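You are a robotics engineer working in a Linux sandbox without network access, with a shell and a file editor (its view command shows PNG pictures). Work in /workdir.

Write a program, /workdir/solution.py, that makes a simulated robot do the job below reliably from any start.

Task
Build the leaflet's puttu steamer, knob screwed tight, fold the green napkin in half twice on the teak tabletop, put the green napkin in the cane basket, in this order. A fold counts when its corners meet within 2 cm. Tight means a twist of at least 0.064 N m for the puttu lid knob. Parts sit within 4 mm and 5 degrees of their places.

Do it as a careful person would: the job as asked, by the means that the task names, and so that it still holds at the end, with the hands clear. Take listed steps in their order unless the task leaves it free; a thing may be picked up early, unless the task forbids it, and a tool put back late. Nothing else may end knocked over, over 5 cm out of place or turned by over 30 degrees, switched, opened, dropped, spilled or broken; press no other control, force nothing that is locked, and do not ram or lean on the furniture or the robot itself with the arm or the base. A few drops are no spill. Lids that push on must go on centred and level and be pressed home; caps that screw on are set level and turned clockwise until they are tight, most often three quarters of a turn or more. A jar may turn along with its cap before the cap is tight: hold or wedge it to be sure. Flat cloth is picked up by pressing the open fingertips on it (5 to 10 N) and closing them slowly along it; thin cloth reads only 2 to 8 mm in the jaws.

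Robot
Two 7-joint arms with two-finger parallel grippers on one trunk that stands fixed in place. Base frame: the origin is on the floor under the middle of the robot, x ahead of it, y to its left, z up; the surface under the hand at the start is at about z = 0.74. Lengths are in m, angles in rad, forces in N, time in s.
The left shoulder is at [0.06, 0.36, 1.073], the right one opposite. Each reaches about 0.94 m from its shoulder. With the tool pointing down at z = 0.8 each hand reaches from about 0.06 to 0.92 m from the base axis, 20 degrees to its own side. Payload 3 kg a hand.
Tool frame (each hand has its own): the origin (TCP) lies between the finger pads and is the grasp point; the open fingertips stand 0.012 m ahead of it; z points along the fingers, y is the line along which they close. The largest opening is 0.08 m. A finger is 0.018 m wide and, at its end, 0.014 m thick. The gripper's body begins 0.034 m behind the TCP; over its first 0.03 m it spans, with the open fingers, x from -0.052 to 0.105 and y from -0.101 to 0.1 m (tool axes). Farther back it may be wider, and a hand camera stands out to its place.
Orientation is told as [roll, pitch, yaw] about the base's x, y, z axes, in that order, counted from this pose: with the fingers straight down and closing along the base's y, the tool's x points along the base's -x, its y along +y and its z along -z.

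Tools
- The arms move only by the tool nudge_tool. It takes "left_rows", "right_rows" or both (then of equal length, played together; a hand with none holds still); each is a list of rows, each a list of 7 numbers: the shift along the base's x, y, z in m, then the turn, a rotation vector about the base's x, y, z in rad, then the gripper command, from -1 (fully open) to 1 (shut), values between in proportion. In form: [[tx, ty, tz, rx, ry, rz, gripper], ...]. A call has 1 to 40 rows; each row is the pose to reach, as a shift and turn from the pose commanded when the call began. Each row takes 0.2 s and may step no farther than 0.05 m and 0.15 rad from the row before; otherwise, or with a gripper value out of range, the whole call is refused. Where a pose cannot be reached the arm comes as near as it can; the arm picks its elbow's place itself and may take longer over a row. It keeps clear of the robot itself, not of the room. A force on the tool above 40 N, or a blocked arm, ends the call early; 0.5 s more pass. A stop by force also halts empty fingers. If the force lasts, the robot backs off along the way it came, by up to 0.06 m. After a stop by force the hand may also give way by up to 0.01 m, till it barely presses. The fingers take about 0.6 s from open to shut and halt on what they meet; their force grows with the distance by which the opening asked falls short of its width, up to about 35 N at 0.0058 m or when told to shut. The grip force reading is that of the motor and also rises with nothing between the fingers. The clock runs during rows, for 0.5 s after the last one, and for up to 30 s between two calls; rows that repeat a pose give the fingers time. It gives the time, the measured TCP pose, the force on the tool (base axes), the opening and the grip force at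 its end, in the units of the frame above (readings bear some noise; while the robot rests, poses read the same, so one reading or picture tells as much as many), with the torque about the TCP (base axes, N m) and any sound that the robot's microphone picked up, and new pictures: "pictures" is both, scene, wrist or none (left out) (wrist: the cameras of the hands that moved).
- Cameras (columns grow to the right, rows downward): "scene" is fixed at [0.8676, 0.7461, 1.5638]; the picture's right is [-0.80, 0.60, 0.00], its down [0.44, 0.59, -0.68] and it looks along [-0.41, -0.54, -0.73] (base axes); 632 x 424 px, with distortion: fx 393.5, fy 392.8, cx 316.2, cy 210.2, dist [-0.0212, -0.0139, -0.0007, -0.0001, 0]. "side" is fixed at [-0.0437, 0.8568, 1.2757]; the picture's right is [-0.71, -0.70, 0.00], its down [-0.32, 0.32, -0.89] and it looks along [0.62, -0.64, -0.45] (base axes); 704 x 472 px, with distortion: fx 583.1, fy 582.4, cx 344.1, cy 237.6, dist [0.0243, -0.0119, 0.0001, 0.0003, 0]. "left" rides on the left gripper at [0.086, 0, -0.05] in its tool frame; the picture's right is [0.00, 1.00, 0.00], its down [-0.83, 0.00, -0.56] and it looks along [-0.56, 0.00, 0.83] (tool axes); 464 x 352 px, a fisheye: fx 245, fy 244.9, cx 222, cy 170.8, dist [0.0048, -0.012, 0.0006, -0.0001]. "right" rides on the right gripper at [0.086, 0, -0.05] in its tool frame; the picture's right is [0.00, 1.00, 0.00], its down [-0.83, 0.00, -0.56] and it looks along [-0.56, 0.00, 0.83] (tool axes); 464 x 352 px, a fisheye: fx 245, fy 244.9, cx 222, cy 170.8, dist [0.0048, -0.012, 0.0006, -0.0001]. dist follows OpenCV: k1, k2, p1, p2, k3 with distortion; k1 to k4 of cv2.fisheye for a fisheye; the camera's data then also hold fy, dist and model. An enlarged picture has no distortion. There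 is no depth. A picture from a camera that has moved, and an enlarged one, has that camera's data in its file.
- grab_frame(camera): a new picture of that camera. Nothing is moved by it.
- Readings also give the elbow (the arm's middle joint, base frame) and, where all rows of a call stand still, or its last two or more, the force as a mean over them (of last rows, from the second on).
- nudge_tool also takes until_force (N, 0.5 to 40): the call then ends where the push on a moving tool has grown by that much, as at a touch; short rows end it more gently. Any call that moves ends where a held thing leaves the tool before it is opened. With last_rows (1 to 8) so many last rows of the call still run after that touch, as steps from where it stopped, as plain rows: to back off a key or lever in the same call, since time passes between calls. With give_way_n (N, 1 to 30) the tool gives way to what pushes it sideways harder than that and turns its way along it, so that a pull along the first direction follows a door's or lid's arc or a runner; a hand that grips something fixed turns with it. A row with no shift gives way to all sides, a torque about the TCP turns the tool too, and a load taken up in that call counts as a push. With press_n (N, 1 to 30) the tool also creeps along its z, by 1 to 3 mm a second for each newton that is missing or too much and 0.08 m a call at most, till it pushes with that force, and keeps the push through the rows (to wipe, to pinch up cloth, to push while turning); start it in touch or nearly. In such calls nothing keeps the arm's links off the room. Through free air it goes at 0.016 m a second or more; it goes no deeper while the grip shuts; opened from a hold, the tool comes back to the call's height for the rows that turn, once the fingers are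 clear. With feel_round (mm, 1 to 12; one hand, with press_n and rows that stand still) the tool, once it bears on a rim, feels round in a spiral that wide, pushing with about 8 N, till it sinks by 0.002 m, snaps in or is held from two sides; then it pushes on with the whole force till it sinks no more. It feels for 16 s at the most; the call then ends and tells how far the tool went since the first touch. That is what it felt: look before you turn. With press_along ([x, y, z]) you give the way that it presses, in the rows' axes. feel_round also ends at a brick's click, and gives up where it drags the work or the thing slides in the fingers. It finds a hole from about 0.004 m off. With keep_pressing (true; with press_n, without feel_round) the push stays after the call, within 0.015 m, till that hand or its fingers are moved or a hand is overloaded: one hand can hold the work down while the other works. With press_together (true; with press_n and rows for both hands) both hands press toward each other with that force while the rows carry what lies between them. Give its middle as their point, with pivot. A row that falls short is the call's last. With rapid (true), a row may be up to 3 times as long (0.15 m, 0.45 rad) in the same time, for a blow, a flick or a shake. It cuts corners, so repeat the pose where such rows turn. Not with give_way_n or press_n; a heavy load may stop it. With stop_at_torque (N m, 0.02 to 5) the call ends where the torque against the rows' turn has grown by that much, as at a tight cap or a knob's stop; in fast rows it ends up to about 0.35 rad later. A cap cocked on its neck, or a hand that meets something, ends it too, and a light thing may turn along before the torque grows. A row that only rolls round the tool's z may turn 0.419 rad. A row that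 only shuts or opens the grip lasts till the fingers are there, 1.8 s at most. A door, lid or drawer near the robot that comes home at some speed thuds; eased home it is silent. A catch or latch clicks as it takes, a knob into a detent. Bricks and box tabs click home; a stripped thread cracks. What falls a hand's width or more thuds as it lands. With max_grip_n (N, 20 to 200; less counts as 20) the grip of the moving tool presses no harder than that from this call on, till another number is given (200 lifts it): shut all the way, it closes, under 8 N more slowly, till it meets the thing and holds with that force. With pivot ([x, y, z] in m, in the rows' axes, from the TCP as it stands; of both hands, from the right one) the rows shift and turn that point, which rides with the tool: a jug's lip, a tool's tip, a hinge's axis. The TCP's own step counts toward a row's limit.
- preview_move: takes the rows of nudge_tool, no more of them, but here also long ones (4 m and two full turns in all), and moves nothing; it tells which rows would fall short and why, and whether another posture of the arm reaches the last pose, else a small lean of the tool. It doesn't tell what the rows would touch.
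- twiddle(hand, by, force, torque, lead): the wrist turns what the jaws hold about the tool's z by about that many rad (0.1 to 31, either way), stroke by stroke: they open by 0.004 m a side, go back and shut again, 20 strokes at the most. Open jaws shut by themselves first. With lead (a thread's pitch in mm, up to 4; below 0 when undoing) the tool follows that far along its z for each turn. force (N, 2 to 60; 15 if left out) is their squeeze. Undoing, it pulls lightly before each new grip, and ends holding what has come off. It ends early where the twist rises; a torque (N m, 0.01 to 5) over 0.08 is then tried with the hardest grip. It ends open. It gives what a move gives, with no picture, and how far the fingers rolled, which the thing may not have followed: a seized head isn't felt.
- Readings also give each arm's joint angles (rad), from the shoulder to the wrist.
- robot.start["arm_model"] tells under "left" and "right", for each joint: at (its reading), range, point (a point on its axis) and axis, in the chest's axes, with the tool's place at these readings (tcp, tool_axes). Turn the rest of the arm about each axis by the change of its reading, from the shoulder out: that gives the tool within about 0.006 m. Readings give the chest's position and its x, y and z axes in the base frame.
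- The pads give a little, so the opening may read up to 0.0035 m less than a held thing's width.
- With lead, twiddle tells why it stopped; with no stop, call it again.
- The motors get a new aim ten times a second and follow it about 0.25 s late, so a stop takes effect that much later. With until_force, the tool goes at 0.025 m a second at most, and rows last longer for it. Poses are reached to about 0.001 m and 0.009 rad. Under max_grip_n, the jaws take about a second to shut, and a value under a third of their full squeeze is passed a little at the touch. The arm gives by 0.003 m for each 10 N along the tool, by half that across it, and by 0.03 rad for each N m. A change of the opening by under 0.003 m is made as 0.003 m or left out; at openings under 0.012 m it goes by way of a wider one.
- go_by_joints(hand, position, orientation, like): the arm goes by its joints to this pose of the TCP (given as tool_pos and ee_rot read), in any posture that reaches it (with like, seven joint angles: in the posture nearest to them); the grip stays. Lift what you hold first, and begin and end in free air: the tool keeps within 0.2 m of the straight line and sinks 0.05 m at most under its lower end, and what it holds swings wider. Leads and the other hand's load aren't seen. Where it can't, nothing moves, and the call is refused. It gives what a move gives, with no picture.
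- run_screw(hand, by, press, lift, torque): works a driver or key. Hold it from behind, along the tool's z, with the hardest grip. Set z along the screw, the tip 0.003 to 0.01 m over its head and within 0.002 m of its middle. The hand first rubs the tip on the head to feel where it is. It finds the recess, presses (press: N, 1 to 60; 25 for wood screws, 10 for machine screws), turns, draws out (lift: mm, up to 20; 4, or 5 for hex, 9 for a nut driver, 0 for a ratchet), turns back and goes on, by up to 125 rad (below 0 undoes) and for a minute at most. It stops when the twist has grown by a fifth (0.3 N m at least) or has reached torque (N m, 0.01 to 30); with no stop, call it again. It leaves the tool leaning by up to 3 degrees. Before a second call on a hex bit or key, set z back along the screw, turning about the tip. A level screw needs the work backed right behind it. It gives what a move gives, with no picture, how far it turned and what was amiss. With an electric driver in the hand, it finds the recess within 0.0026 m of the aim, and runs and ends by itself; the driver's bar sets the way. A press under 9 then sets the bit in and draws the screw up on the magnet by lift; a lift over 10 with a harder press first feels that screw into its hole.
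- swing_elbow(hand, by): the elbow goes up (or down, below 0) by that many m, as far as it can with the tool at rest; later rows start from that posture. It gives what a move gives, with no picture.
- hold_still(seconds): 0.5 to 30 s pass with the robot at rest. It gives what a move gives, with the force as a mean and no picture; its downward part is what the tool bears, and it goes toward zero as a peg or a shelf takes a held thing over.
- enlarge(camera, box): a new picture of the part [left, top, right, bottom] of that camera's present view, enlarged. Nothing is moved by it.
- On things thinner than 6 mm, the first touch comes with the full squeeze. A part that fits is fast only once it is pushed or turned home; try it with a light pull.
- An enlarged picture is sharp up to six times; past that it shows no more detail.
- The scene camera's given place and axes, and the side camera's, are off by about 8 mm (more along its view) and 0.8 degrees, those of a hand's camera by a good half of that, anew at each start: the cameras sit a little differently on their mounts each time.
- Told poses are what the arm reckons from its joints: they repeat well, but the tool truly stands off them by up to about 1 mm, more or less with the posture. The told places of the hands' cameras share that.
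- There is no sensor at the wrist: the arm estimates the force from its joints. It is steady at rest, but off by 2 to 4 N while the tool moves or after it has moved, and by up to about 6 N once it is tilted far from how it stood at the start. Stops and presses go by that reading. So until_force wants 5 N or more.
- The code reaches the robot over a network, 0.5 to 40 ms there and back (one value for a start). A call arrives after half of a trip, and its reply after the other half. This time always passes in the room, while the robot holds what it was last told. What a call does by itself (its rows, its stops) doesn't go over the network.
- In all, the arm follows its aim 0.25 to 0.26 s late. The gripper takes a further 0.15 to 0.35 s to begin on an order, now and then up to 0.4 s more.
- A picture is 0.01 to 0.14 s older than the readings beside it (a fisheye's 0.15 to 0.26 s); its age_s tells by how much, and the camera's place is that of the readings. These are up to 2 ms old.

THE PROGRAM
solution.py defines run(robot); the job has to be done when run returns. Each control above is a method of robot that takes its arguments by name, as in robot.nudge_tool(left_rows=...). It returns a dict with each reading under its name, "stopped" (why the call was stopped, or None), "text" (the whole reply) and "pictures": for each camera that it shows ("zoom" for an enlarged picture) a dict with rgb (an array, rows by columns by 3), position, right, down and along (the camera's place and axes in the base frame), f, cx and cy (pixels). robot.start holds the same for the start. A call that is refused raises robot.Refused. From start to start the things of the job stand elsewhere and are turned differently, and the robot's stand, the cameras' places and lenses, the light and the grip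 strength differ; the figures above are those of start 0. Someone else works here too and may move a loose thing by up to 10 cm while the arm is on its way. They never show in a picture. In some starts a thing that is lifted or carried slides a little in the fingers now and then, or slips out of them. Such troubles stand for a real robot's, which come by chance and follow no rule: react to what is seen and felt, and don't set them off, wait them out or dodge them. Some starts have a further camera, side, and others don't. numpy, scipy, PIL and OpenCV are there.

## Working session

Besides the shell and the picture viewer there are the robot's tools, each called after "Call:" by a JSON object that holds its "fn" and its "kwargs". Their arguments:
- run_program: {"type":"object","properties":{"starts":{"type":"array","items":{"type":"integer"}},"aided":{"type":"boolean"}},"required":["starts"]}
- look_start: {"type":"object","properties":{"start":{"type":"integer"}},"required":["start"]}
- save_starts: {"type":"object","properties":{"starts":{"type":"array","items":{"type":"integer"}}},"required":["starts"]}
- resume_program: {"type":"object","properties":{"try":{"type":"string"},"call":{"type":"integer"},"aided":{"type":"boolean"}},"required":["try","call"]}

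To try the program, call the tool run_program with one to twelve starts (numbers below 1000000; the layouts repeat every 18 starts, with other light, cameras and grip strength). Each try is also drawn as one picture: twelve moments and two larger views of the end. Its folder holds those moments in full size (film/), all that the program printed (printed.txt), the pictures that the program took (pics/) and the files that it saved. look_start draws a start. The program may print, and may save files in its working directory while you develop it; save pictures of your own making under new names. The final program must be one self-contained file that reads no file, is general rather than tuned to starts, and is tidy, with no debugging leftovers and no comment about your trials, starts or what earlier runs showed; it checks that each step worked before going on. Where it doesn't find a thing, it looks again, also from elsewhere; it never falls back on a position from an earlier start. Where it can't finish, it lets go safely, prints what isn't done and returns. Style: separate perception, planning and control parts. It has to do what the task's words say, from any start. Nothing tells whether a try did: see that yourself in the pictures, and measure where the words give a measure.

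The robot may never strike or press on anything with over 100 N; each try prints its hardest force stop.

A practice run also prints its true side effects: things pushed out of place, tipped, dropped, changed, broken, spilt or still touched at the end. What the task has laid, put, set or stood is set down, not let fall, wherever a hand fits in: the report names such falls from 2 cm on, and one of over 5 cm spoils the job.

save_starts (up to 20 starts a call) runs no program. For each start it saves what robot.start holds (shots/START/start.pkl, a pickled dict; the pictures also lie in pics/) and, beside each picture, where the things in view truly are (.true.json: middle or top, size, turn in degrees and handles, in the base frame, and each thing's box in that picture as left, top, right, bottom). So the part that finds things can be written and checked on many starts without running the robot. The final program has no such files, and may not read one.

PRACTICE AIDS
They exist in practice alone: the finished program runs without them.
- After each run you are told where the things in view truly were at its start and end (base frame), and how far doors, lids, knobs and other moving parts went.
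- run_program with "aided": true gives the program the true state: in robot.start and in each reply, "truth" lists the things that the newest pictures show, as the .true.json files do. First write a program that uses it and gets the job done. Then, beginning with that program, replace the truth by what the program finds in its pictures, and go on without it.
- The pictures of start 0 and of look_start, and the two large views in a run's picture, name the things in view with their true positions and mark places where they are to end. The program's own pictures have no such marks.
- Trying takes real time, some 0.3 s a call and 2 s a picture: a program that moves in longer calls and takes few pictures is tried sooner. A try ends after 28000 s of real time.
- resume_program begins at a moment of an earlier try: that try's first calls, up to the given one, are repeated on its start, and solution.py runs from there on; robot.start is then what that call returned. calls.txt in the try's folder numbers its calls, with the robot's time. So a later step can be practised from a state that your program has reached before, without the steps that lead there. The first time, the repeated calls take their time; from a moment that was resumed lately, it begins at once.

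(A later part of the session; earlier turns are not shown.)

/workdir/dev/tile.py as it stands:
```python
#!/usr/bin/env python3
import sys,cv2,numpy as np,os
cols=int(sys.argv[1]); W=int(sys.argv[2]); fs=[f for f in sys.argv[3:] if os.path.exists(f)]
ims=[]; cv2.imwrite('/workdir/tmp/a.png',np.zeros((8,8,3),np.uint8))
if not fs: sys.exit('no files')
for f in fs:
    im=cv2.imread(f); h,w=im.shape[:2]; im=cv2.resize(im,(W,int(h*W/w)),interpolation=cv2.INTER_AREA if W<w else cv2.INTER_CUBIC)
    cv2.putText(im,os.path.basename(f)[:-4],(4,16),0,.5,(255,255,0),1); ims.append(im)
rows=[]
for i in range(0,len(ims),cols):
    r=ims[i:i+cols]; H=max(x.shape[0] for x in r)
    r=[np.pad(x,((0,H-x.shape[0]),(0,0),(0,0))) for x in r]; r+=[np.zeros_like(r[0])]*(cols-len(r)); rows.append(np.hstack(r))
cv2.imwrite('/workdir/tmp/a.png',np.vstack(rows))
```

```bash
cd /workdir && cat dev/dbg.py; cat dev/exp.sh; cat src/62_pilot.py; cat src/30_napkin.py
```

```text
import builtins, pickle, time, json, os, sys, traceback
_trace=open('trace.txt','w')
np.set_printoptions(precision=4,suppress=True,linewidth=170)
_log=open('log.txt','w'); T0=time.time()
def log(*a): builtins.print(*a,file=_log,flush=True)
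TRUTH={}
_call=Rig.call
def _note(r):
    for t in r.get('truth') or []: TRUTH[t['name']+('T' if 'top' in t else '')]=t
def call(s,control,**k):
    r=_call(s,control,**k); _note(r); s.ncall=getattr(s,'ncall',0)+1
    odd=[l for l in r['text'].split('\n') if not l.startswith(('time','left_','right_','chest','left joints allow','right joints allow','taken','stops so far')) and 'cx and cy' not in l]
    if odd: log('  #%d t=%s'%(s.ncall,s.readings['time']),control,' | '.join(odd)[:400])
    R=s.readings; hs=[h for h in HANDS if h+'_rows' in k or k.get('hand')==h] or ['left']
    builtins.print('#%d t=%s %s'%(s.ncall,R['time'],control),sys._getframe(1).f_code.co_name,'<'.join(f.name for f in traceback.extract_stack()[-7:-2][::-1]),{a:(len(b) if a.endswith('rows') else b) for a,b in k.items() if a not in('like','position','orientation','box')},*['%s p %s r %s w %s gf %s F %s'%(h[0],R[h+'_tool_pos'],R[h+'_ee_rot'],R[h+'_grip_width'],R[h+'_grasp_force'],R[h+'_wrist_force']) for h in hs],r['stopped'] or '',file=_trace,flush=True)
    return r
Rig.call=call
def state(g,h,tag=''):
    r=g.readings; log(tag,h,'#%d'%g.ncall,'t',r['time'],'real %.0f'%(time.time()-T0),'p',g.pose(h).p,'rot',r[h+'_ee_rot'],'F',g.force(h),'w',g.width(h),'gf',r[h+'_grasp_force'],'q',np.round(g.joints(h),2))
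def keep(name,v):
    v=pickle.loads(pickle.dumps({k:(x.p,x.R) if isinstance(x,Pose) else x for k,x in vars(v).items() if k not in('raw_colours','hidden','mount')}|{'error':v.mount.error,'cast':v.mount.cast,'truth':dict(TRUTH)}))
    pickle.dump(v,open(name+'.vw','wb'))
def _project(c,P):
    A=np.array([c['right'],c['down'],c['along']]); q=(np.array(P)-c['position'])@A.T
    return np.stack([c['cx']+c['f']*q[:,0]/q[:,2],c['cy']+c['f']*q[:,1]/q[:,2]],1)
_cams={}
def zoom_at(g,name,P,rad,cam='scene'):
    if cam not in _cams: _cams[cam]=g.robot.start['pictures'].get(cam) or g.call('grab_frame',camera=cam)['pictures'][cam]
    c=_cams[cam]; H,W=c['rgb'].shape[:2]; u=_project(c,np.array([P]))[0]; k=c['f']*rad/norm(np.array(P)-c['position'])
    try: p=g.call('enlarge',camera=cam,box=[int(x) for x in (max(0,u[0]-k),max(0,u[1]-k),min(W,u[0]+k),min(H,u[1]+k))])['pictures']['zoom']; cv2.imwrite(name+'.png',p['rgb'][:,:,::-1])
    except StepFailed: pass
def guarded(f):
    def run(robot):
        import traceback
        P=Pilot(robot); P.rig.ncall=0; _note(robot.start)
        try: f(P)
        except Exception: log(traceback.format_exc())
        log('end t %s real %.0f'%(P.rig.readings['time'],time.time()-T0))
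    return run
NAMES={POT:'puttu pot',NOZZLE:'steam nozzle',CUP:'puttu cup',SIEVE:'sieve disc',LID:'puttu cup lid',KNOB:'puttu lid knob'}
def tpose(S):
    t=TRUTH[NAMES[S]]; R=turn(UP*np.radians(t['yaw'])); c=np.array(t['centre'])
    return Pose(c-R@[.0245 if S is CUP else 0,0,S.height/2],R)
def tlog(tag,*Ss):
    for S in Ss:
        t=TRUTH[NAMES[S]]; log(' ',tag,S.name,'foot',tpose(S).p,'yaw',t['yaw'],'tilt',t['tilt'])
def cd(tag):
    if 'green napkin' not in TRUTH: return
    c=np.array(TRUTH['green napkin']['own_corners']); log(tag,'dist',{f'{i}{j}':round(1000*norm(c[i]-c[j])) for i,j in itertools.combinations(range(4),2)},c.tolist())
    return c
def draw_nap(N,view,truth=None,marks=()):
    P=N.plan; im=sample(view.rgb,view.project(P.grid))[:,:,::-1].copy(); I=lambda p:tuple(np.round(P.cells(np.array(p))).astype(int))
    for p,h in zip(N.outline,N.hem):
        cv2.circle(im,I(p),1,(255,80,0) if h>.3 else (0,0,0),-1)
    for t in N.tips:
        if t.likeness>.3: cv2.putText(im,'%.2f'%t.likeness,I(t.p-.025*t.inward-[0,.02,0]),0,.7,(0,255,255),2)

    if truth and 'green napkin' in truth:
      for i,c in enumerate(truth['green napkin']['own_corners']): cv2.circle(im,I(c),4,(0,0,255),-1); cv2.putText(im,'%d:%d'%(i,round(c[2]*1000-741)),I(np.array(c)+[.022,.004,0]),0,.6,(80,80,255),2)
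    for m in marks: cv2.drawMarker(im,I(m),(255,255,0),0,22,2)
    cv2.putText(im,'%.2f'%N.share,(5,im.shape[0]-8),0,.8,(255,255,255),2)
    return im[::-1,::-1] if 0 else im
def restore(P,s):
    g=P.rig; R=P.room; D=SAVED[s]; TRUTH.update({k:v for k,v in D['truth'].items() if k not in TRUTH})
    P.mount.cast=np.array(D['cast']); P.mount.error=np.array(D['error'])
    t=TRUTH['teak tabletopT']['top']; R.front=t[0]-.39; R.ends=(t[1]-.7775,t[1]+.7775)
    def fp(n,off): t=TRUTH[n]; return frame(at_height(t['centre'],TABLE),np.radians(t['yaw']+off))
    R.board=fp('yellow prep board',90); R.basket=fp('cane basket',90); R.leaflet=fp('puttu steamer leaflet',90)@frame(vec(-.0965,0,0),0)
    R.parts={S:tpose(S) for S in PARTS if NAMES[S] in TRUTH}; c=np.array(TRUTH['green napkin']['corners']+TRUTH['green napkin']['own_corners']); R.napkin=c*[1,1,0]+[0,0,TABLE]
def closeup(P,name,p,d=.2,el=.5,r=.06,yaws=ALL_ROUND):
    try: v=P.look(np.array([p]),r,(d,d+.04),(el,el+.15,el+.3),yaws); cv2.imwrite(name+'.png',v.rgb[:,:,::-1])
    except StepFailed as e: log('closeup',name,e)
#!/bin/bash
# solution.py = all sources + debug helpers + experiment from stdin
cd /workdir; cat src/*.py dev/dbg.py - > solution.py; python3 -m py_compile solution.py
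# ---------------------------------------------------------------------------
# Control: moving about the room and looking
# ---------------------------------------------------------------------------

class Pilot:
    """Takes the hands from place to place and keeps the picture of the room."""

    def __init__(self, robot):
        self.rig, self.room, self.mount = Rig(robot), Room(), Mount()

    def space(self, without=()):
        return Space(self.rig.arms, self.room, without)

    def travel(self, hand, goal):
        """Go to the goal, straight if it is near and the way is free, else over everything and down on it from above."""
        rig, space = self.rig, self.space()
        if space.is_short_way(hand, rig.pose(hand), goal, rig.joints(hand)):
            rig.move(hand, goal, spin=0.7)
            return
        up, over = space.route(hand, rig.pose(hand), goal, rig.opening[hand])
        if norm(up.p - rig.pose(hand).p) > 0.005:
            rig.follow({hand: [up]})
        try:
            rig.swing(hand, over)
        except StepFailed:
            rig.swing(hand, space.parked(hand))
            rig.swing(hand, over)
        if norm(goal.p - rig.pose(hand).p) > 0.004:
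            rig.move(hand, goal)

    def park(self, hand):
        place = self.space().parked(hand)
        if norm(self.rig.pose(hand).p - place.p) > 0.05:
            self.travel(hand, place)

    def lens(self):
        return self.rig.call("grab_frame", camera=LOOKER)["pictures"][LOOKER]

    def picture(self, points=None, margin=0.0):
        """A picture from the looking hand, enlarged round the points if any are given."""
        rig = self.rig
        tool, opening = rig.pose(LOOKER), rig.width(LOOKER)
        if points is None:
            return View(rig.call("grab_frame", camera=LOOKER)["pictures"][LOOKER], tool, opening, self.mount)
        pixels = vec(self.lens["cx"], self.lens["cy"]) + self.lens["f"] * sight_angles(tool, points)
        border = self.lens["f"] * margin / norm(points.mean(axis=0) - tool @ CAMERA_MOUNT)
        box = np.array([pixels.min(axis=0) - border, pixels.max(axis=0) + border]).clip(0, self.lens["rgb"].shape[1::-1])
        return View(rig.call("enlarge", camera=LOOKER, box=box.astype(int).ravel().tolist())["pictures"]["zoom"], tool, opening, self.mount)

    def look(self, points, margin, distances, elevations, yaws=ALL_ROUND):
        self.park(other(LOOKER))
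        self.travel(LOOKER, plan_look(self.space(), self.rig.joints(LOOKER), points, distances, elevations, yaws))
        self.rig.wait(0.5)
        return self.picture(points, margin)

    def look_round(self, points, margin, distances, elevations, count):
        """Pictures of the points from so many sides, as far apart as can be reached, so that the camera's errors cancel."""
        views = [self.look(points, margin, distances, elevations)]
        for apart in (2.9, 2.3, 1.5, 1.5, 1.0)[2 * (count > 2):]:
            taken = np.array([heading(points.mean(axis=0) - view.told.p) for view in views])
            if len(views) < count:
                with contextlib.suppress(StepFailed):
                    views.append(self.look(points, margin, distances, elevations, ALL_ROUND[np.abs(wrap(ALL_ROUND[:, None] - taken)).min(axis=1) > apart]))
        return views

    def overviews(self):
        """Pictures of the whole table from high up."""
        self.park(other(LOOKER))
        for side in (0.2, 0.35, 0.05):
            self.travel(LOOKER, viewpoint(vec(0.56, side, TABLE), 0.58, np.pi, 1.5, 0.1))
            self.rig.wait(0.5)
            yield self.picture()

    def overlook(self):
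        """Find the table and its furniture in one picture, and give that picture."""
        for view in self.overviews():
            try:
                self.mount.cast = colour_cast(view)
                vars(self.room).update(vars(find_room(view)))
                return view
            except StepFailed as trouble:
                print(f"Looking over the table: {trouble}.")
        raise StepFailed("the table with the board and the basket cannot be made out")

    def survey(self):
        """Find everything, and with the board as a gauge the true place of the hand's camera."""
        room, overview = self.room, self.overlook()
        views = self.look_round(room.board @ (BOARD.corners * (1.15, 1.5, 1)), 0.02, (0.42, 0.38, 0.46), (1.2, 1.35, 1.05), 3)
        board = fit({BOARD: room.board}, [overview, *views], (0.012, 0.008, 0.005, 0.003, 0.002, 0.0015), mount=self.mount)[BOARD]
        vars(room).update(vars(find_room(overview)), board=board, napkin=rough_napkin(overview))
        for part in (POT, LID, NOZZLE, CUP, SIEVE, KNOB):
            pose = find_part(part, views, room)
            if pose is not None:
                room.parts[part] = pose
        room.parts = fit({BOARD: board, **room.parts}, [overview, *views], FINE, mount=self.mount)
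        room.board = room.parts.pop(BOARD)
        for part in PARTS:
            if part not in room.parts:
                room.parts[part] = self.search(part)

    def search(self, part):
        """Look for a part ever farther from where it was last seen."""
        room = self.room
        first = room.parts[part].p if part in room.parts else room.board.p
        middles = [first, *sorted((vec(room.front + 0.24, y, TABLE) for y in np.arange(-0.2, room.ends[1] - 0.1, 0.25)), key=lambda p: norm(p - first))]
        for middle, size in zip(middles, [0.15] + [0.24] * len(middles)):
            pose = find_part(part, self.look_round(middle + ring(size, 0, 8), 0.02, (0.38, 0.43, 0.33), (1.2, 1.35, 1.05), 2), room)
            if pose is not None:
                return pose
        raise StepFailed(f"the {part.name} is nowhere to be seen")

    def inspect(self, part, pose):
        """The part's pose as seen from close by, or None if it is not there."""
        middle = np.array([pose @ (UP * part.height / 2)])
        margin = 0.03 + (0.09 if part.handle else max(part.radius, part.height / 2))
        distances = 0.16 + part.height / 2 + vec(0, 0.03, 0.07, 0.12)
        views = self.look_round(middle, margin, distances, (1.15, 1.0, 1.3), 2)
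        pose = find_part(part, views, self.room)
        if part is not KNOB or pose is None:
            return pose
        if right_way_up(pose, views) is None:
            yaws = heading(pose.axis) + np.add.outer((0, np.pi), (0, -0.25, 0.25, -0.45, 0.45)).ravel()
            views.append(self.look(middle, margin, distances, (0.65, 0.8), yaws))
            pose = refine(part, pose, views)[0]
        return right_way_up(pose, views) or pose

    def locate(self, part):
        """Find the part, wherever it is now, and note its pose."""
        for attempt in range(3):
            if attempt or part not in self.room.parts:
                self.room.parts[part] = self.search(part)
            pose = self.inspect(part, self.room.parts[part])
            if pose is not None:
                self.room.parts[part] = pose
                return pose
        raise StepFailed(f"the {part.name} cannot be made out")


# ---------------------------------------------------------------------------
# Perception: the napkin
# ---------------------------------------------------------------------------

NAPKIN_SIDE = 0.36
HALF = NAPKIN_SIDE / 2
PLAID_STRIPE, PLAID_PERIOD = 0.011, 0.05
OUTLINE_STEP = 0.002
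CORNER_TOLERANCE = 0.017
SQUARE = np.array([(1, -1), (1, 1), (-1, 1), (-1, -1)])


@dataclass(frozen=True, eq=False)
class Tip:
    """A point of the outline that sticks out, the two edges that leave it, and how much it looks like a corner."""
    index: int
    p: np.ndarray
    edges: np.ndarray
    likeness: float

    @property
    def may_be_corner(self):
        return self.likeness > 0.5 or self.edges[0] @ self.edges[1] > 0

    @property
    def inward(self):
        return unit(self.edges.sum(axis=0))


def is_green(plan):
    return plan.morph(plan.seen & (plan.yellowness > 0.35) & (plan.warmth < 0.3), cv2.MORPH_OPEN, 0.003)


def napkin_patch(plan):
    body = largest_patch(plan.morph(is_green(plan), cv2.MORPH_CLOSE, 0.021))
    if body.sum() * plan.step ** 2 < 0.004:
        raise StepFailed("the napkin is not in sight")
    return body


def rough_napkin(view):
    """Points round the napkin, wherever on the table the view shows it; none where it does not."""
    plan = whole_table(view)
    try:
        return plan.outline(napkin_patch(plan))[::10]
    except StepFailed:
        return np.empty((0, 3))


def evenly_spaced(loop, spacing):
    loop = ndimage.gaussian_filter1d(loop, 1.0, axis=0, mode="wrap")
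    loop = np.r_[loop, loop[:1]]
    along = np.r_[0, np.cumsum(norm(np.diff(loop, axis=0)))]
    return np.stack([np.interp(np.arange(0, along[-1], spacing), along, values) for values in loop.T], axis=1)


class Napkin:
    """The napkin as it lies; its outline runs anticlockwise."""

    def __init__(self, plan, front):
        self.plan = plan
        body = napkin_patch(plan)
        cloth = plan.seen & (plan.warmth < LEAST_WARMTH) & plan.morph(body, cv2.MORPH_DILATE, 0.025) & (body | (plan.grid[..., 0] > front + 0.004))
        self.mask = largest_patch(plan.morph(cloth, cv2.MORPH_OPEN, 0.003) | body)
        self.share = self.mask.sum() * plan.step ** 2 / NAPKIN_SIDE ** 2
        self.whole = not (plan.morph(self.mask, cv2.MORPH_DILATE, 0.007) & ~np.pad(plan.seen[1:-1, 1:-1], 1)).any()
        self.stripes = np.clip(1.25 - 1.5 * plan.yellowness / np.percentile(plan.yellowness[body], 65), 0, 1) * self.mask
        self.outline = evenly_spaced(plan.outline(self.mask), OUTLINE_STEP)
        self.middle = plan.grid[self.mask].mean(axis=0)
        self.tangents = unit(np.roll(self.outline, -6, axis=0) - np.roll(self.outline, 6, axis=0))

    def run(self, index, steps):
        return np.take(self.outline, index + np.asarray(steps), axis=0, mode="wrap")

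    def tips(self):
        ahead, behind = np.roll(self.outline, -12, axis=0) - self.outline, np.roll(self.outline, 12, axis=0) - self.outline
        sharpness = np.where(np.cross(ahead, behind)[:, 2] > 0, (unit(ahead) * unit(behind)).sum(axis=1), -1)
        peaks = (sharpness > -0.85) & (sharpness == ndimage.maximum_filter1d(sharpness, 17, mode="wrap"))
        return [self.tip_at(i) for i in np.flatnonzero(peaks)]

    def tip_at(self, index):
        runs = [self.run(index, way * np.arange(3, 24)) for way in (1, -1)]
        edges = np.array([unit(run[-8:].mean(axis=0) - run[:8].mean(axis=0)) for run in runs])
        first, second = (run.mean(axis=0) for run in runs)
        meeting = first + edges[0] * np.linalg.lstsq(edges.T, second - first, rcond=None)[0][0]
        point = meeting if norm(meeting - self.outline[index]) < 0.006 else self.outline[index]
        return Tip(index, point, edges, self.corner_likeness(point, edges))

    def corner_likeness(self, point, edges):
        """How well the plaid at a tip matches that of a corner which lies flat (1 at best)."""
        u, v = np.meshgrid(*[np.arange(0.003, 0.056, 0.002)] * 2)
        patch = point + u[..., None] * edges[0] + v[..., None] * edges[1]
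        stripes, inside = self.plan.at(self.stripes, patch), self.plan.at(self.mask, patch)
        best = 0.0
        for first, second in itertools.product(np.arange(0.021, 0.039, 0.002), repeat=2):
            pattern = np.maximum(np.abs(u - first) < PLAID_STRIPE / 2, np.abs(v - second) < PLAID_STRIPE / 2)
            best = max(best, np.corrcoef(pattern.ravel(), stripes.ravel() + 1e-9 * u.ravel())[0, 1])
        return best * inside.mean() * np.clip(2 - 2 * abs(edges[0] @ edges[1]) / 0.8, 0, 1)

    def hem(self):
        """For each point of the outline, whether a stripe keeps beside it as it does along a hem."""
        depths = np.arange(0.006, 0.056, 0.002)
        across = self.plan.at(self.stripes, self.outline[:, None] + depths[:, None] * np.cross(UP, self.tangents)[:, None])
        across = ndimage.median_filter(across, size=(17, 1), mode="wrap")
        likeness = np.array([across[:, np.abs(depths - margin) < 0.0035].mean(axis=1) - 2 * across[:, np.abs(depths - margin) > 0.009].mean(axis=1)
                             for margin in (0.022, 0.025, 0.032, 0.035)])
        steady = ndimage.grey_opening(likeness, size=(1, 23), mode="wrap").max(axis=0) > 0.3
        return ndimage.grey_closing(steady, size=13, mode="wrap")

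    def is_folded(self, times):
        """Whether the outline is the rectangle that so many folds leave."""
        sides = bounding_rectangle(self.outline)[1]
        expected = vec(NAPKIN_SIDE if times < 2 else HALF, NAPKIN_SIDE if times < 1 else HALF)
        return bool(self.share * NAPKIN_SIDE ** 2 > 0.88 * sides.prod() and (sides > 0.87 * expected).all() and (sides < expected + 0.02).all())

    def middle_between(self, first, last):
        """The middle of the full-length edge from first to last (anticlockwise), going by the stripes where all are seen."""
        length, along = norm(last - first), unit(last - first)
        places = np.arange(0, length, 0.001)
        band = first + places[:, None, None] * along + np.arange(0.006, 0.04, 0.002)[:, None] * np.cross(UP, along)
        profile = ndimage.gaussian_filter1d(np.percentile(self.plan.at(self.stripes, band), 30, axis=1), 3)
        stripes = places[signal.find_peaks(profile, height=0.4, distance=25)[0]]
        if len(stripes) != 7:
            return (first + last) / 2
        lead = np.clip((stripes[0] - (length - stripes[-1])) / 2, -0.005, 0.005)
        return first + along * (stripes[3] - lead)


class Sheet:
    """A napkin that lies about flat, measured by its plaid.

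    Cloth coordinates run along the stripes from their middle crossing. `shortfall` tells, for points all round
    the hem, how much cloth is missing there because it is turned over or under.
    """

    def __init__(self, napkin):
        plan, wave = napkin.plan, 2 * np.pi / PLAID_PERIOD
        points, weights = plan.grid[napkin.mask][::11], napkin.stripes[napkin.mask][::11]
        angles = np.radians(np.arange(180))
        strength = np.abs((weights - weights.mean()) @ np.exp(1j * wave * points[:, :2] @ [np.cos(angles), np.sin(angles)]))
        self.frame = frame(napkin.middle, angles[np.argmax(strength[:90] + strength[90:])])
        self.steps = np.arange(-0.23, 0.23, 0.002)
        local = np.dstack([*np.meshgrid(self.steps, self.steps, indexing="ij"), np.zeros((len(self.steps),) * 2)])
        stripes = plan.at((napkin.stripes - 0.3).clip(0) * plan.morph(napkin.mask, cv2.MORPH_ERODE, 0.013), self.frame @ local)
        self.warp = np.zeros_like(local)
        for axis, along in enumerate(((1, 9), (9, 1))):
            phases = ndimage.gaussian_filter(ndimage.grey_opening(stripes, along) * np.exp(-1j * wave * local[..., axis]), 8, truncate=8)
            self.warp[..., axis] = (np.angle(phases.sum()) + np.angle(phases / phases.sum())) / wave
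        outline = self.frame.inverse() @ napkin.outline
        outline = (outline + self.warp_at(outline))[:, :2]
        middles = []
        for axis in (0, 1):
            reaches = vec(*(np.percentile(way * outline[way * outline[:, axis] > np.abs(outline[:, 1 - axis]), axis], 80) for way in (1, -1)))
            middles.append(min((-0.005, 0.005), key=lambda shift: np.sqrt(np.abs(reaches - (HALF + shift, HALF - shift))).sum()))
        self.centre = np.array(middles)
        self.seen = cKDTree(outline - self.centre)

    def warp_at(self, local):
        cells = np.clip(np.round((local[..., :2] - self.steps[0]) / 0.002).astype(int), 0, len(self.steps) - 1)
        return self.warp[cells[..., 0], cells[..., 1]]

    def place(self, coordinates):
        """Where the cloth with these coordinates, counted from the napkin's middle, lies or would lie if it were flat."""
        local = np.insert(self.centre + coordinates, 2, 0.0, axis=-1)
        return self.frame @ (local - self.warp_at(local - self.warp_at(local)))

    def shortfall(self, coordinates):
        return self.seen.query(coordinates)[0]

    @property
    def faults(self):
        """For each corner, whether it is turned over or under."""
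        return self.shortfall(SQUARE * HALF) > CORNER_TOLERANCE
```

```bash
cd /workdir && cat src/42_clearance.py; sed -n 1,127p src/00_geometry.py; grep -n "class Room" -A62 src/24_room.py
```

```text
# ---------------------------------------------------------------------------
# Planning: room for the hand and the arm
# ---------------------------------------------------------------------------

ARM_BALLS = 8


def hand_boxes(opening):
    """The gripper as boxes (low corner, high corner) in the tool frame; the four of the fingers come first."""
    half = opening / 2
    boxes = []
    for side in (-1, 1):
        boxes.append([(-0.009, side * half, -0.008), (0.009, side * (half + 0.014), FINGERTIP)])
        boxes.append([(-0.011, side * half, -0.034), (0.011, side * (half + 0.027), -0.008)])
    boxes += [[(-0.03, -0.102, -0.11), (0.03, 0.102, -0.034)], [(-0.053, -0.04, -0.11), (0.107, 0.04, -0.034)],
              [(-0.06, -0.06, -0.25), (0.06, 0.06, -0.11)]]
    return np.sort(np.array(boxes), axis=1)


def hand_clearance(poses, boxes, points, most=0.03):
    """For each pose, the least distance from the boxes to the points."""
    room = np.full(len(poses), most)
    middles, halves = boxes.mean(axis=1).astype(np.float32), (np.diff(boxes, axis=1)[:, 0] / 2).astype(np.float32)
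    for i, pose in enumerate(poses):
        local = ((points - pose.p) @ pose.R).astype(np.float32)
        local = local[((local > boxes[:, 0].min(axis=0) - most) & (local < boxes[:, 1].max(axis=0) + most)).all(axis=1)]
        if len(local):
            outside = np.abs(local[:, None] - middles) - halves
            room[i] = min(most, (norm(np.maximum(outside, 0)) + np.minimum(outside.max(axis=2), 0)).min())
    return room


def arm_balls(arm, joints):
    """The arm from the elbow to the fingers as balls, the hand's last: centres for each row of joint angles, and radii."""
    p, R, points, axes = arm.forward(joints)
    elbow, wrist, side = points[:, 3], points[:, 4], axes[:, 5]
    balls = [(wrist + share * (elbow - wrist), 0.075) for share in (0.25, 0.5, 0.75, 1.0)]
    balls += [(wrist + way * side, 0.062) for way in (-0.05, 0.05)]
    balls += [(p + R @ vec(*place), radius) for *place, radius in (
        (0, 0, -0.24, 0.055), (0, 0, -0.18, 0.055), (0, 0.035, -0.125, 0.05), (0, -0.035, -0.125, 0.05),
        (0, 0, -0.07, 0.038), (0, 0.07, -0.07, 0.038), (0, -0.07, -0.07, 0.038), (0.086, 0, -0.055, 0.026),
        (0, 0.03, -0.012, 0.022), (0, -0.03, -0.012, 0.022))]
    return np.stack([centre for centre, _ in balls], axis=1), np.array([radius for _, radius in balls])


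def gap_between(first, second):
    """The least gap between two sets of balls, row by row."""
    (a, a_radii), (b, b_radii) = first, second
    return (norm(a[:, :, None] - b[:, None]) - a_radii[:, None] - b_radii).min(axis=(1, 2))


class Space:
    """Judges hand poses by their ease: 1 where there is room to spare, below 0 where the pose cannot be taken."""

    def __init__(self, arms, room, without=()):
        self.arms, self.room = arms, room
        self.points = room.obstacles(without)
        self.tree = cKDTree(self.points)

    def parked(self, hand):
        return Pose(vec(0.4, 0.55, 1.13) if hand == "left" else vec(0.38, self.room.ends[0] + 0.18, 1.05), pointing_down())

    def hand_room(self, poses, opening, most=0.03):
        boxes = hand_boxes(opening)
        corners = np.array([corner for box in boxes[4:] for corner in itertools.product(*box.T)])
        corners = np.array([pose @ corners for pose in poses])
        to_room = np.minimum(corners[..., 2] - self.room.floor(corners), self.room.to_walls(corners) - 0.02).min(axis=1)
        return np.minimum(hand_clearance(poses, boxes, self.points, most), to_room)

    def arm_room(self, hand, joints):
        centres, radii = arm_balls(self.arms[hand], joints)
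        to_things = np.minimum(self.tree.query(centres, distance_upper_bound=0.15)[0], centres[..., 2] - TABLE)
        return (np.minimum(self.room.to_walls(centres), to_things) - radii)[:, :ARM_BALLS].min(axis=1)

    def ease(self, hand, poses, opening, berth=0.012):
        """The ease of each pose, and the joint angles for it."""
        joints, margin = self.arms[hand].solve(poses)
        ease = np.minimum((margin - 0.02) / 0.15, self.arm_room(hand, joints) / 0.03).clip(None, 1)
        open_ones = np.flatnonzero(ease > 0)
        if len(open_ones):
            room = self.hand_room([poses[i] for i in open_ones], opening, berth + 0.002)
            ease[open_ones] = np.minimum(ease[open_ones], (room - 0.002) / berth)
        return ease, joints

    def mutual_ease(self, joints, most=1):
        """The ease that the two arms leave each other, for rows of joint angles {hand: rows}."""
        return ((gap_between(*(arm_balls(self.arms[hand], joints[hand]) for hand in HANDS)) + 0.04) / 0.05).clip(None, most)

    def lone_ease(self, hand, poses, opening, berth=0.012):
        """As ease, while the other hand is parked."""
        ease, joints = self.ease(hand, poses, opening, berth)
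        idle = self.arms[other(hand)].solve([self.parked(other(hand))])[0]
        return np.minimum(ease, 2 * self.mutual_ease({hand: joints, other(hand): idle}, 2) - 2), joints

    def path_ease(self, paths, opening):
        """The least ease along the paths {hand: poses}, which are to be followed without a change of posture."""
        solved = {hand: (self.ease if len(paths) == 2 else self.lone_ease)(hand, path, opening) for hand, path in paths.items()}
        joints = {hand: rows for hand, (_, rows) in solved.items()}
        if max(np.abs(np.diff(rows, axis=0)).max() for rows in joints.values()) > 1.5:
            return -1.0
        return min([ease.min() for ease, _ in solved.values()] + ([self.mutual_ease(joints).min()] if len(paths) == 2 else []))

    def relaxed(self, hand, pose, least_lean=0.0):
        """The pose leaned so that the wrist is within easy reach and before the shelf; the higher the hand, the more it may lean."""
        shoulder = self.arms[hand].shoulder
        outward = level(pose.p - shoulder)
        wrist = shoulder + unit(outward) * np.clip(norm(outward), 0.36, 0.7 - 0.35 * max(0.0, pose.p[2] - 1.0))
        if pose.p[2] > SHELF_UNDERSIDE - 0.42:
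            wrist[0] = min(wrist[0], self.room.front + SHELF_SETBACK - 0.14)
        lean = level(pose.p - wrist) / 0.22
        most = np.clip(4 * (pose.p[2] - TABLE - 0.04), least_lean, 0.8)
        return pose.nudged(np.r_[0, 0, 0, np.cross(unit(lean), UP) * min(norm(lean), most)])

    def lifted(self, hand, pose, height):
        """The pose raised to at least that height, and kept off the shoulder, where the arm could not fold enough."""
        rise = max(0.0, height - pose.p[2])
        outward = level(pose.p - 0.2 * pose.axis - self.arms[hand].shoulder)
        return pose.shifted(UP * rise + unit(outward) * np.clip(0.33 - norm(outward), 0, rise / 2))

    def is_short_way(self, hand, start, goal, joints):
        """Whether the hand can go straight to a near goal with room to spare, and the arm's posture has not strayed."""
        if norm(goal.p - start.p) > 0.2 or norm(turn_vector(goal.R @ start.R.T)) > 2.2:
            return False
        ease, angles = self.lone_ease(hand, [start.blend(goal, share) for share in np.linspace(0, 1, 12)], FULL_OPENING, 0.02)
        return ease[1:-1].min() > 0.5 and np.abs(np.diff(np.r_[[joints], angles], axis=0)).max() < 0.4

    def route(self, hand, start, goal, opening):
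        """The lowest poses over start and goal between which the arm can swing by its joints."""
        arm, routes = self.arms[hand], []
        for height in np.arange(0.88, 1.2, 0.06):
            ends = [self.lifted(hand, pose, height) for pose in (start, goal)]
            joints, margins = arm.solve(ends)
            between = np.linspace(*joints, 14)[1:-1]
            poses = [Pose(p, R) for p, R in zip(*arm.forward(between)[:2])]
            room = min(self.arm_room(hand, between).min(), self.hand_room(poses, opening, 0.05).min())
            routes.append((min(room, 0.04) - (margins[1] < 0) - 0.5 * (margins[0] < 0), ends))
            if routes[-1][0] >= 0.04:
                break
        return max(routes, key=lambda route: route[0])[1]


# ---------------------------------------------------------------------------
# Planning: where to look from
# ---------------------------------------------------------------------------

LOOKER = "left"
ALL_ROUND = np.arange(24) * np.pi / 12


def viewpoint(point, distance, yaw, elevation, above_axis=0.2):
    """The tool pose from which the hand camera sees the point a little above its axis, clear of the fingers."""
    R = turn(UP * yaw) @ turn(vec(0, elevation - np.pi / 2 + CAMERA_SLANT - above_axis, 0)) @ FINGERS_DOWN
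    sight = vec(-np.sin(CAMERA_SLANT - above_axis), 0, np.cos(CAMERA_SLANT - above_axis))
    return Pose(point - R @ (distance * sight + CAMERA_MOUNT), R)


def sight_angles(tool, points):
    """The angles (to the right, downward) at which the hand camera sees the points."""
    local = (tool.inverse() @ points - CAMERA_MOUNT) @ turn(vec(0, -CAMERA_SLANT, 0))
    off_axis = np.arctan2(norm(local[:, :2]), local[:, 2])
    return unit(local[:, 1::-1] * (1, -1)) * off_axis[:, None]


def share_in_sight(tool, points):
    right, down = sight_angles(tool, points).T
    return np.mean((np.abs(right) < 0.85) & (down > -0.67) & (down < 0.28))


def plan_look(space, joints, points, distances, elevations, yaws):
    """The easiest pose from which the looking hand sees the points; joints are its present angles."""
    middle = (points.min(axis=0) + points.max(axis=0)) / 2
    options = list(itertools.product(enumerate(distances), enumerate(elevations), yaws))
    poses = [viewpoint(middle, distance, yaw, elevation) for (_, distance), (_, elevation), yaw in options]
    if not poses:
        raise StepFailed("there is no side left from which to look")
    ease, angles = space.lone_ease(LOOKER, poses, FULL_OPENING, 0.025)
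    ranks = np.array([first + second for (first, _), (second, _), _ in options])
    shown = np.array([share_in_sight(pose, points) for pose in poses])
    score = np.where(ease > 0, np.minimum(ease, 0.7) + 3 * shown - 0.1 * ranks - 0.03 * np.abs(angles - joints).max(axis=1), -np.inf)
    if not np.isfinite(score.max()):
        raise StepFailed(f"there is no place from which to look at {np.round(middle, 2)}")
    return poses[np.argmax(score)]


"""Build the puttu steamer, fold the green napkin twice and lay it in the cane basket.

The file has three parts: perception (pictures to places), planning (places to
hand poses) and control (hand poses to robot calls, each step checked).
"""
import contextlib
import functools
import itertools
import re
from dataclasses import dataclass, field, replace

import cv2
import numpy as np
from scipy import ndimage, signal
from scipy.spatial import cKDTree
from scipy.spatial.transform import Rotation

HANDS = ("left", "right")
UP = np.array([0.0, 0.0, 1.0])
FINGERS_DOWN = np.diag([-1.0, 1.0, -1.0])
FULL_OPENING = 0.08
FINGERTIP = 0.012


class StepFailed(Exception):
    """A step could not be carried out or did not pass its check."""


def other(hand):
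    return "right" if hand == "left" else "left"


def vec(*values):
    return np.array(values, dtype=float)


def norm(v):
    return np.linalg.norm(v, axis=-1)


def unit(v):
    v = np.asarray(v, dtype=float)
    return v / np.maximum(norm(v), 1e-12)[..., None]


def level(v):
    """The horizontal part of a vector."""
    return vec(v[0], v[1], 0.0)


def at_height(p, z):
    return vec(p[0], p[1], z)


def heading(v):
    return float(np.arctan2(v[1], v[0]))


def toward(angle):
    return vec(np.cos(angle), np.sin(angle), 0.0)


def wrap(angle):
    return (angle + np.pi) % (2 * np.pi) - np.pi


def angle_between(a, b):
    return float(np.arccos(np.clip(unit(a) @ unit(b), -1.0, 1.0)))


def frame(origin, angle):
    """The level pose whose x axis has the given heading."""
    return Pose(origin, turn(UP * angle))


def turn(rotation_vector):
    return Rotation.from_rotvec(rotation_vector).as_matrix()


def turn_vector(matrix):
    return Rotation.from_matrix(matrix).as_rotvec()


def turn_onto(a, b):
    """The smallest rotation that takes direction a to direction b."""
    axis = np.cross(a, b)
    if norm(axis) < 1e-9:
        axis = np.cross(a, vec(0.6, 0.48, 0.64))
    return turn(unit(axis) * angle_between(a, b))


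def pointing_down(yaw=0.0, lean=(0.0, 0.0)):
    """Tool axes with the fingers down, turned by yaw; the fingertips swing toward lean (rad)."""
    return turn(vec(lean[1], -lean[0], 0.0)) @ turn(UP * yaw) @ FINGERS_DOWN


@dataclass(frozen=True)
class Pose:
    p: np.ndarray
    R: np.ndarray

    def __matmul__(self, local):
        if isinstance(local, Pose):
            return Pose(self.p + self.R @ local.p, self.R @ local.R)
        return self.p + np.asarray(local) @ self.R.T

    def inverse(self):
        return Pose(-self.R.T @ self.p, self.R.T)

    def shifted(self, shift):
        return Pose(self.p + shift, self.R)

    def raised(self, height):
        return self.shifted(UP * height)

    def nudged(self, change):
        """Shifted by change[:3] and turned about its own origin by change[3:]."""
        return Pose(self.p + change[:3], turn(change[3:]) @ self.R)

    def blend(self, goal, share):
        return self.nudged(share * np.r_[goal.p - self.p, turn_vector(goal.R @ self.R.T)])

    @property
    def axis(self):
        return self.R[:, 2]


6:class Room:
7-    """The table's front edge (x), its ends (y), and where the things on it are. Walls rise at its back and its right end."""
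8-    front: float = 0.24
9-    ends: tuple = (-0.56, 1.0)
10-    board: Pose = None
11-    basket: Pose = None
12-    leaflet: Pose = None
13-    napkin: np.ndarray = field(default_factory=lambda: np.empty((0, 3)))
14-    parts: dict = field(default_factory=dict)
15-
16-    def on_board(self, points, margin=0.0):
17-        return np.zeros(points.shape[:-1], bool) if self.board is None else BOARD.covers(self.board.inverse() @ points, margin)
18-
19-    def in_basket(self, points, margin=0.0):
20-        return np.zeros(points.shape[:-1], bool) if self.basket is None else BASKET.covers(self.basket.inverse() @ points, margin)
21-
22-    def floor(self, points):
23-        """The height of what a thing would stand on."""
24-        return TABLE + BOARD.size[2] * self.on_board(points) + BASKET_FLOOR * self.in_basket(points)
25-
26-    def near_board_edge(self, point, distance):
27-        return bool(self.on_board(point, distance) and not self.on_board(point, -distance))
28-
29-    def rise(self, point):
30-        return point[2] - self.floor(point)
31-
32-    def to_walls(self, points):
33-        """The distance to the nearest of the walls and the shelf."""
34-        x, y, z = np.moveaxis(points, -1, 0)
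35-        return np.min([self.front + TABLE_DEPTH - x, y - self.ends[0], np.maximum(self.front + SHELF_SETBACK - x, SHELF_UNDERSIDE - z)], axis=0)
36-
37-    def leaflet_points(self):
38-        x, y = (grid.ravel() for grid in np.meshgrid(np.linspace(0, 1, 45), np.linspace(-0.5, 0.5, 36)))
39-        return self.leaflet @ np.c_[LEAFLET_DEPTH * x, LEAFLET_WIDTH * y, LEAFLET_HEIGHT * (1 - np.abs(2 * x - 1))]
40-
41-    def obstacles(self, without=()):
42-        """Points on everything that stands up from the table."""
43-        clouds = [pose @ part.surface for part, pose in self.parts.items() if part not in without] + [np.empty((0, 3))]
44-        if self.basket is not None:
45-            clouds.append(self.basket @ subdivided(BASKET.corners, 0.006)[0])
46-        if self.leaflet is not None:
47-            clouds.append(self.leaflet_points())
48-        return np.concatenate(clouds)
49-
50-    def is_open_table(self, points, margin=0.0):
51-        """Whether the points lie over the table and before the leaflet."""
52-        inside = (points[..., 0] > self.front + margin) & (points[..., 1] > self.ends[0] + margin) & (points[..., 1] < self.ends[1] - margin)
53-        if self.leaflet is None:
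54-            return inside
55-        local = self.leaflet.inverse() @ points
56-        return inside & ((local[..., 0] < -margin) | (np.abs(local[..., 1]) > LEAFLET_WIDTH / 2 + margin))
57-
58-
59-def colour_cast(view):
60-    """How far the camera shows the teak, which fills most of the picture, off its true colour."""
61-    colours = view.raw_colours[(view.hidden == 0) & (view.raw_colours[..., WARMTH] > LEAST_WARMTH)]
62-    return (np.median(colours, axis=0) - TEAK) * (0, 1, 1)
63-
64-
65-def whole_table(view, height=TABLE):
66-    return Plan(view, (0.1, -1.0), (1.1, 1.1), height, 0.002)
67-
68-
```

```bash
cd /workdir && for s in 144 145 153 160 154 148 147; do echo "== $s $(head -1 runs/046_start$s/log.txt | sed 's/.*front/front/')"; grep -E "PLAN fold|folds 1" runs/046_start$s/log.txt | cut -c1-130 | head -2; done; sed -n 92,100p runs/046_start145/calls.txt | cut -c1-150; grep -n "SAVED" -r tmp/*.py dev/*.py | head -5 | cut -c1-200; python dev/tile.py 3 620 runs/046_start144/n05_s.png runs/046_start145/n04_s.png runs/046_start153/n08_s.png runs/046_start160/n05_s.png runs/046_start154/n06_s.png runs/046_start148/n09_s.png
```

```text
== 144 front 0.29400000000000004
 PLAN fold span 0.317 pick -7 end [ 0.3135 -0.0294] ang -53 sweep -45 run 0.27 {'left': 1, 'right': -1}
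LOOK n05 share 0.48 folds 1 1 d [7, 20, 351, 351, 355, 355] rect [0.363 0.183]  #118 t 229.7 real 738
== 145 front 0.33999999999999997
 PLAN fold span 0.320 pick -89 end [0.235  0.1348] ang -90 sweep -1 run 0.27 {'left': 1, 'right': -1}
LOOK n04 share 0.47 folds 1 1 d [8, 9, 350, 350, 355, 355] rect [0.363 0.171]  #98 t 183.9 real 534
== 153 front 0.338
 PLAN fold span 0.314 pick -89 end [0.2304 0.1345] ang -83 sweep 6 run 0.27 {'left': 1, 'right': -1}
LOOK n08 share 0.49 folds 1 1 d [4, 9, 351, 353, 354, 357] rect [0.358 0.184]  #177 t 365.4 real 1094
== 160 front 0.28400000000000003
 PLAN fold span 0.320 pick -15 end [0.282  0.0846] ang -15 sweep 0 run 0.27 {'left': 1, 'right': -1}
LOOK n05 share 0.49 folds 1 1 d [4, 11, 347, 349, 351, 353] rect [0.362 0.18 ]  #118 t 233.8 real 714
== 154 front 0.28800000000000003
 PLAN fold span 0.317 pick -9 end [0.267  0.1831] ang -15 sweep -6 run 0.27 {'left': 1, 'right': -1}
LOOK n06 share 0.46 folds 1 1 d [6, 19, 345, 348, 349, 352] rect [0.362 0.171]  #143 t 298.9 real 861
== 148 front 0.24000000000000002
 PLAN fold span 0.317 pick -6 end [0.2487 0.0611] ang -22 sweep -16 run 0.27 {'left': 1, 'right': -1}
LOOK n09 share 0.48 folds 1 1 d [5, 18, 347, 349, 350, 352] rect [0.359 0.181]  #193 t 400.3 real 1264
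== 147 front 0.29000000000000004
 PLAN fold span 0.315 pick -90 end [ 0.2955 -0.0074] ang -68 sweep 22 run 0.27 {'left': 1, 'right': -1}
LOOK n05 share 0.49 folds 1 1 d [9, 11, 348, 353, 354, 360] rect [0.359 0.182]  #119 t 237.0 real 765
92 176.7 s nudge_tool
93 177.9 s nudge_tool
94 180.4 s go_by_joints
95 182.9 s go_by_joints
96 183.9 s hold_still
97 183.9 s enlarge
98 184.0 s enlarge
99 186.8 s go_by_joints
100 189.6 s go_by_joints
tmp/saved.py:1:SAVED= {9: {'cast': [0.0, 0.05984233856201171, 0.03471352577209473], 'error': [0.0013115222256282631, -0.0033736061099931512, -0.000968274563285549, 0.0044994011765676235, 0.00574435848
dev/dbg.py:64:    g=P.rig; R=P.room; D=SAVED[s]; TRUTH.update({k:v for k,v in D['truth'].items() if k not in TRUTH})
dev/saved.py:1:# usage: saved.py key=file.vw ... -> prints SAVED={...}
dev/saved.py:7:print('SAVED=',repr(out))
```

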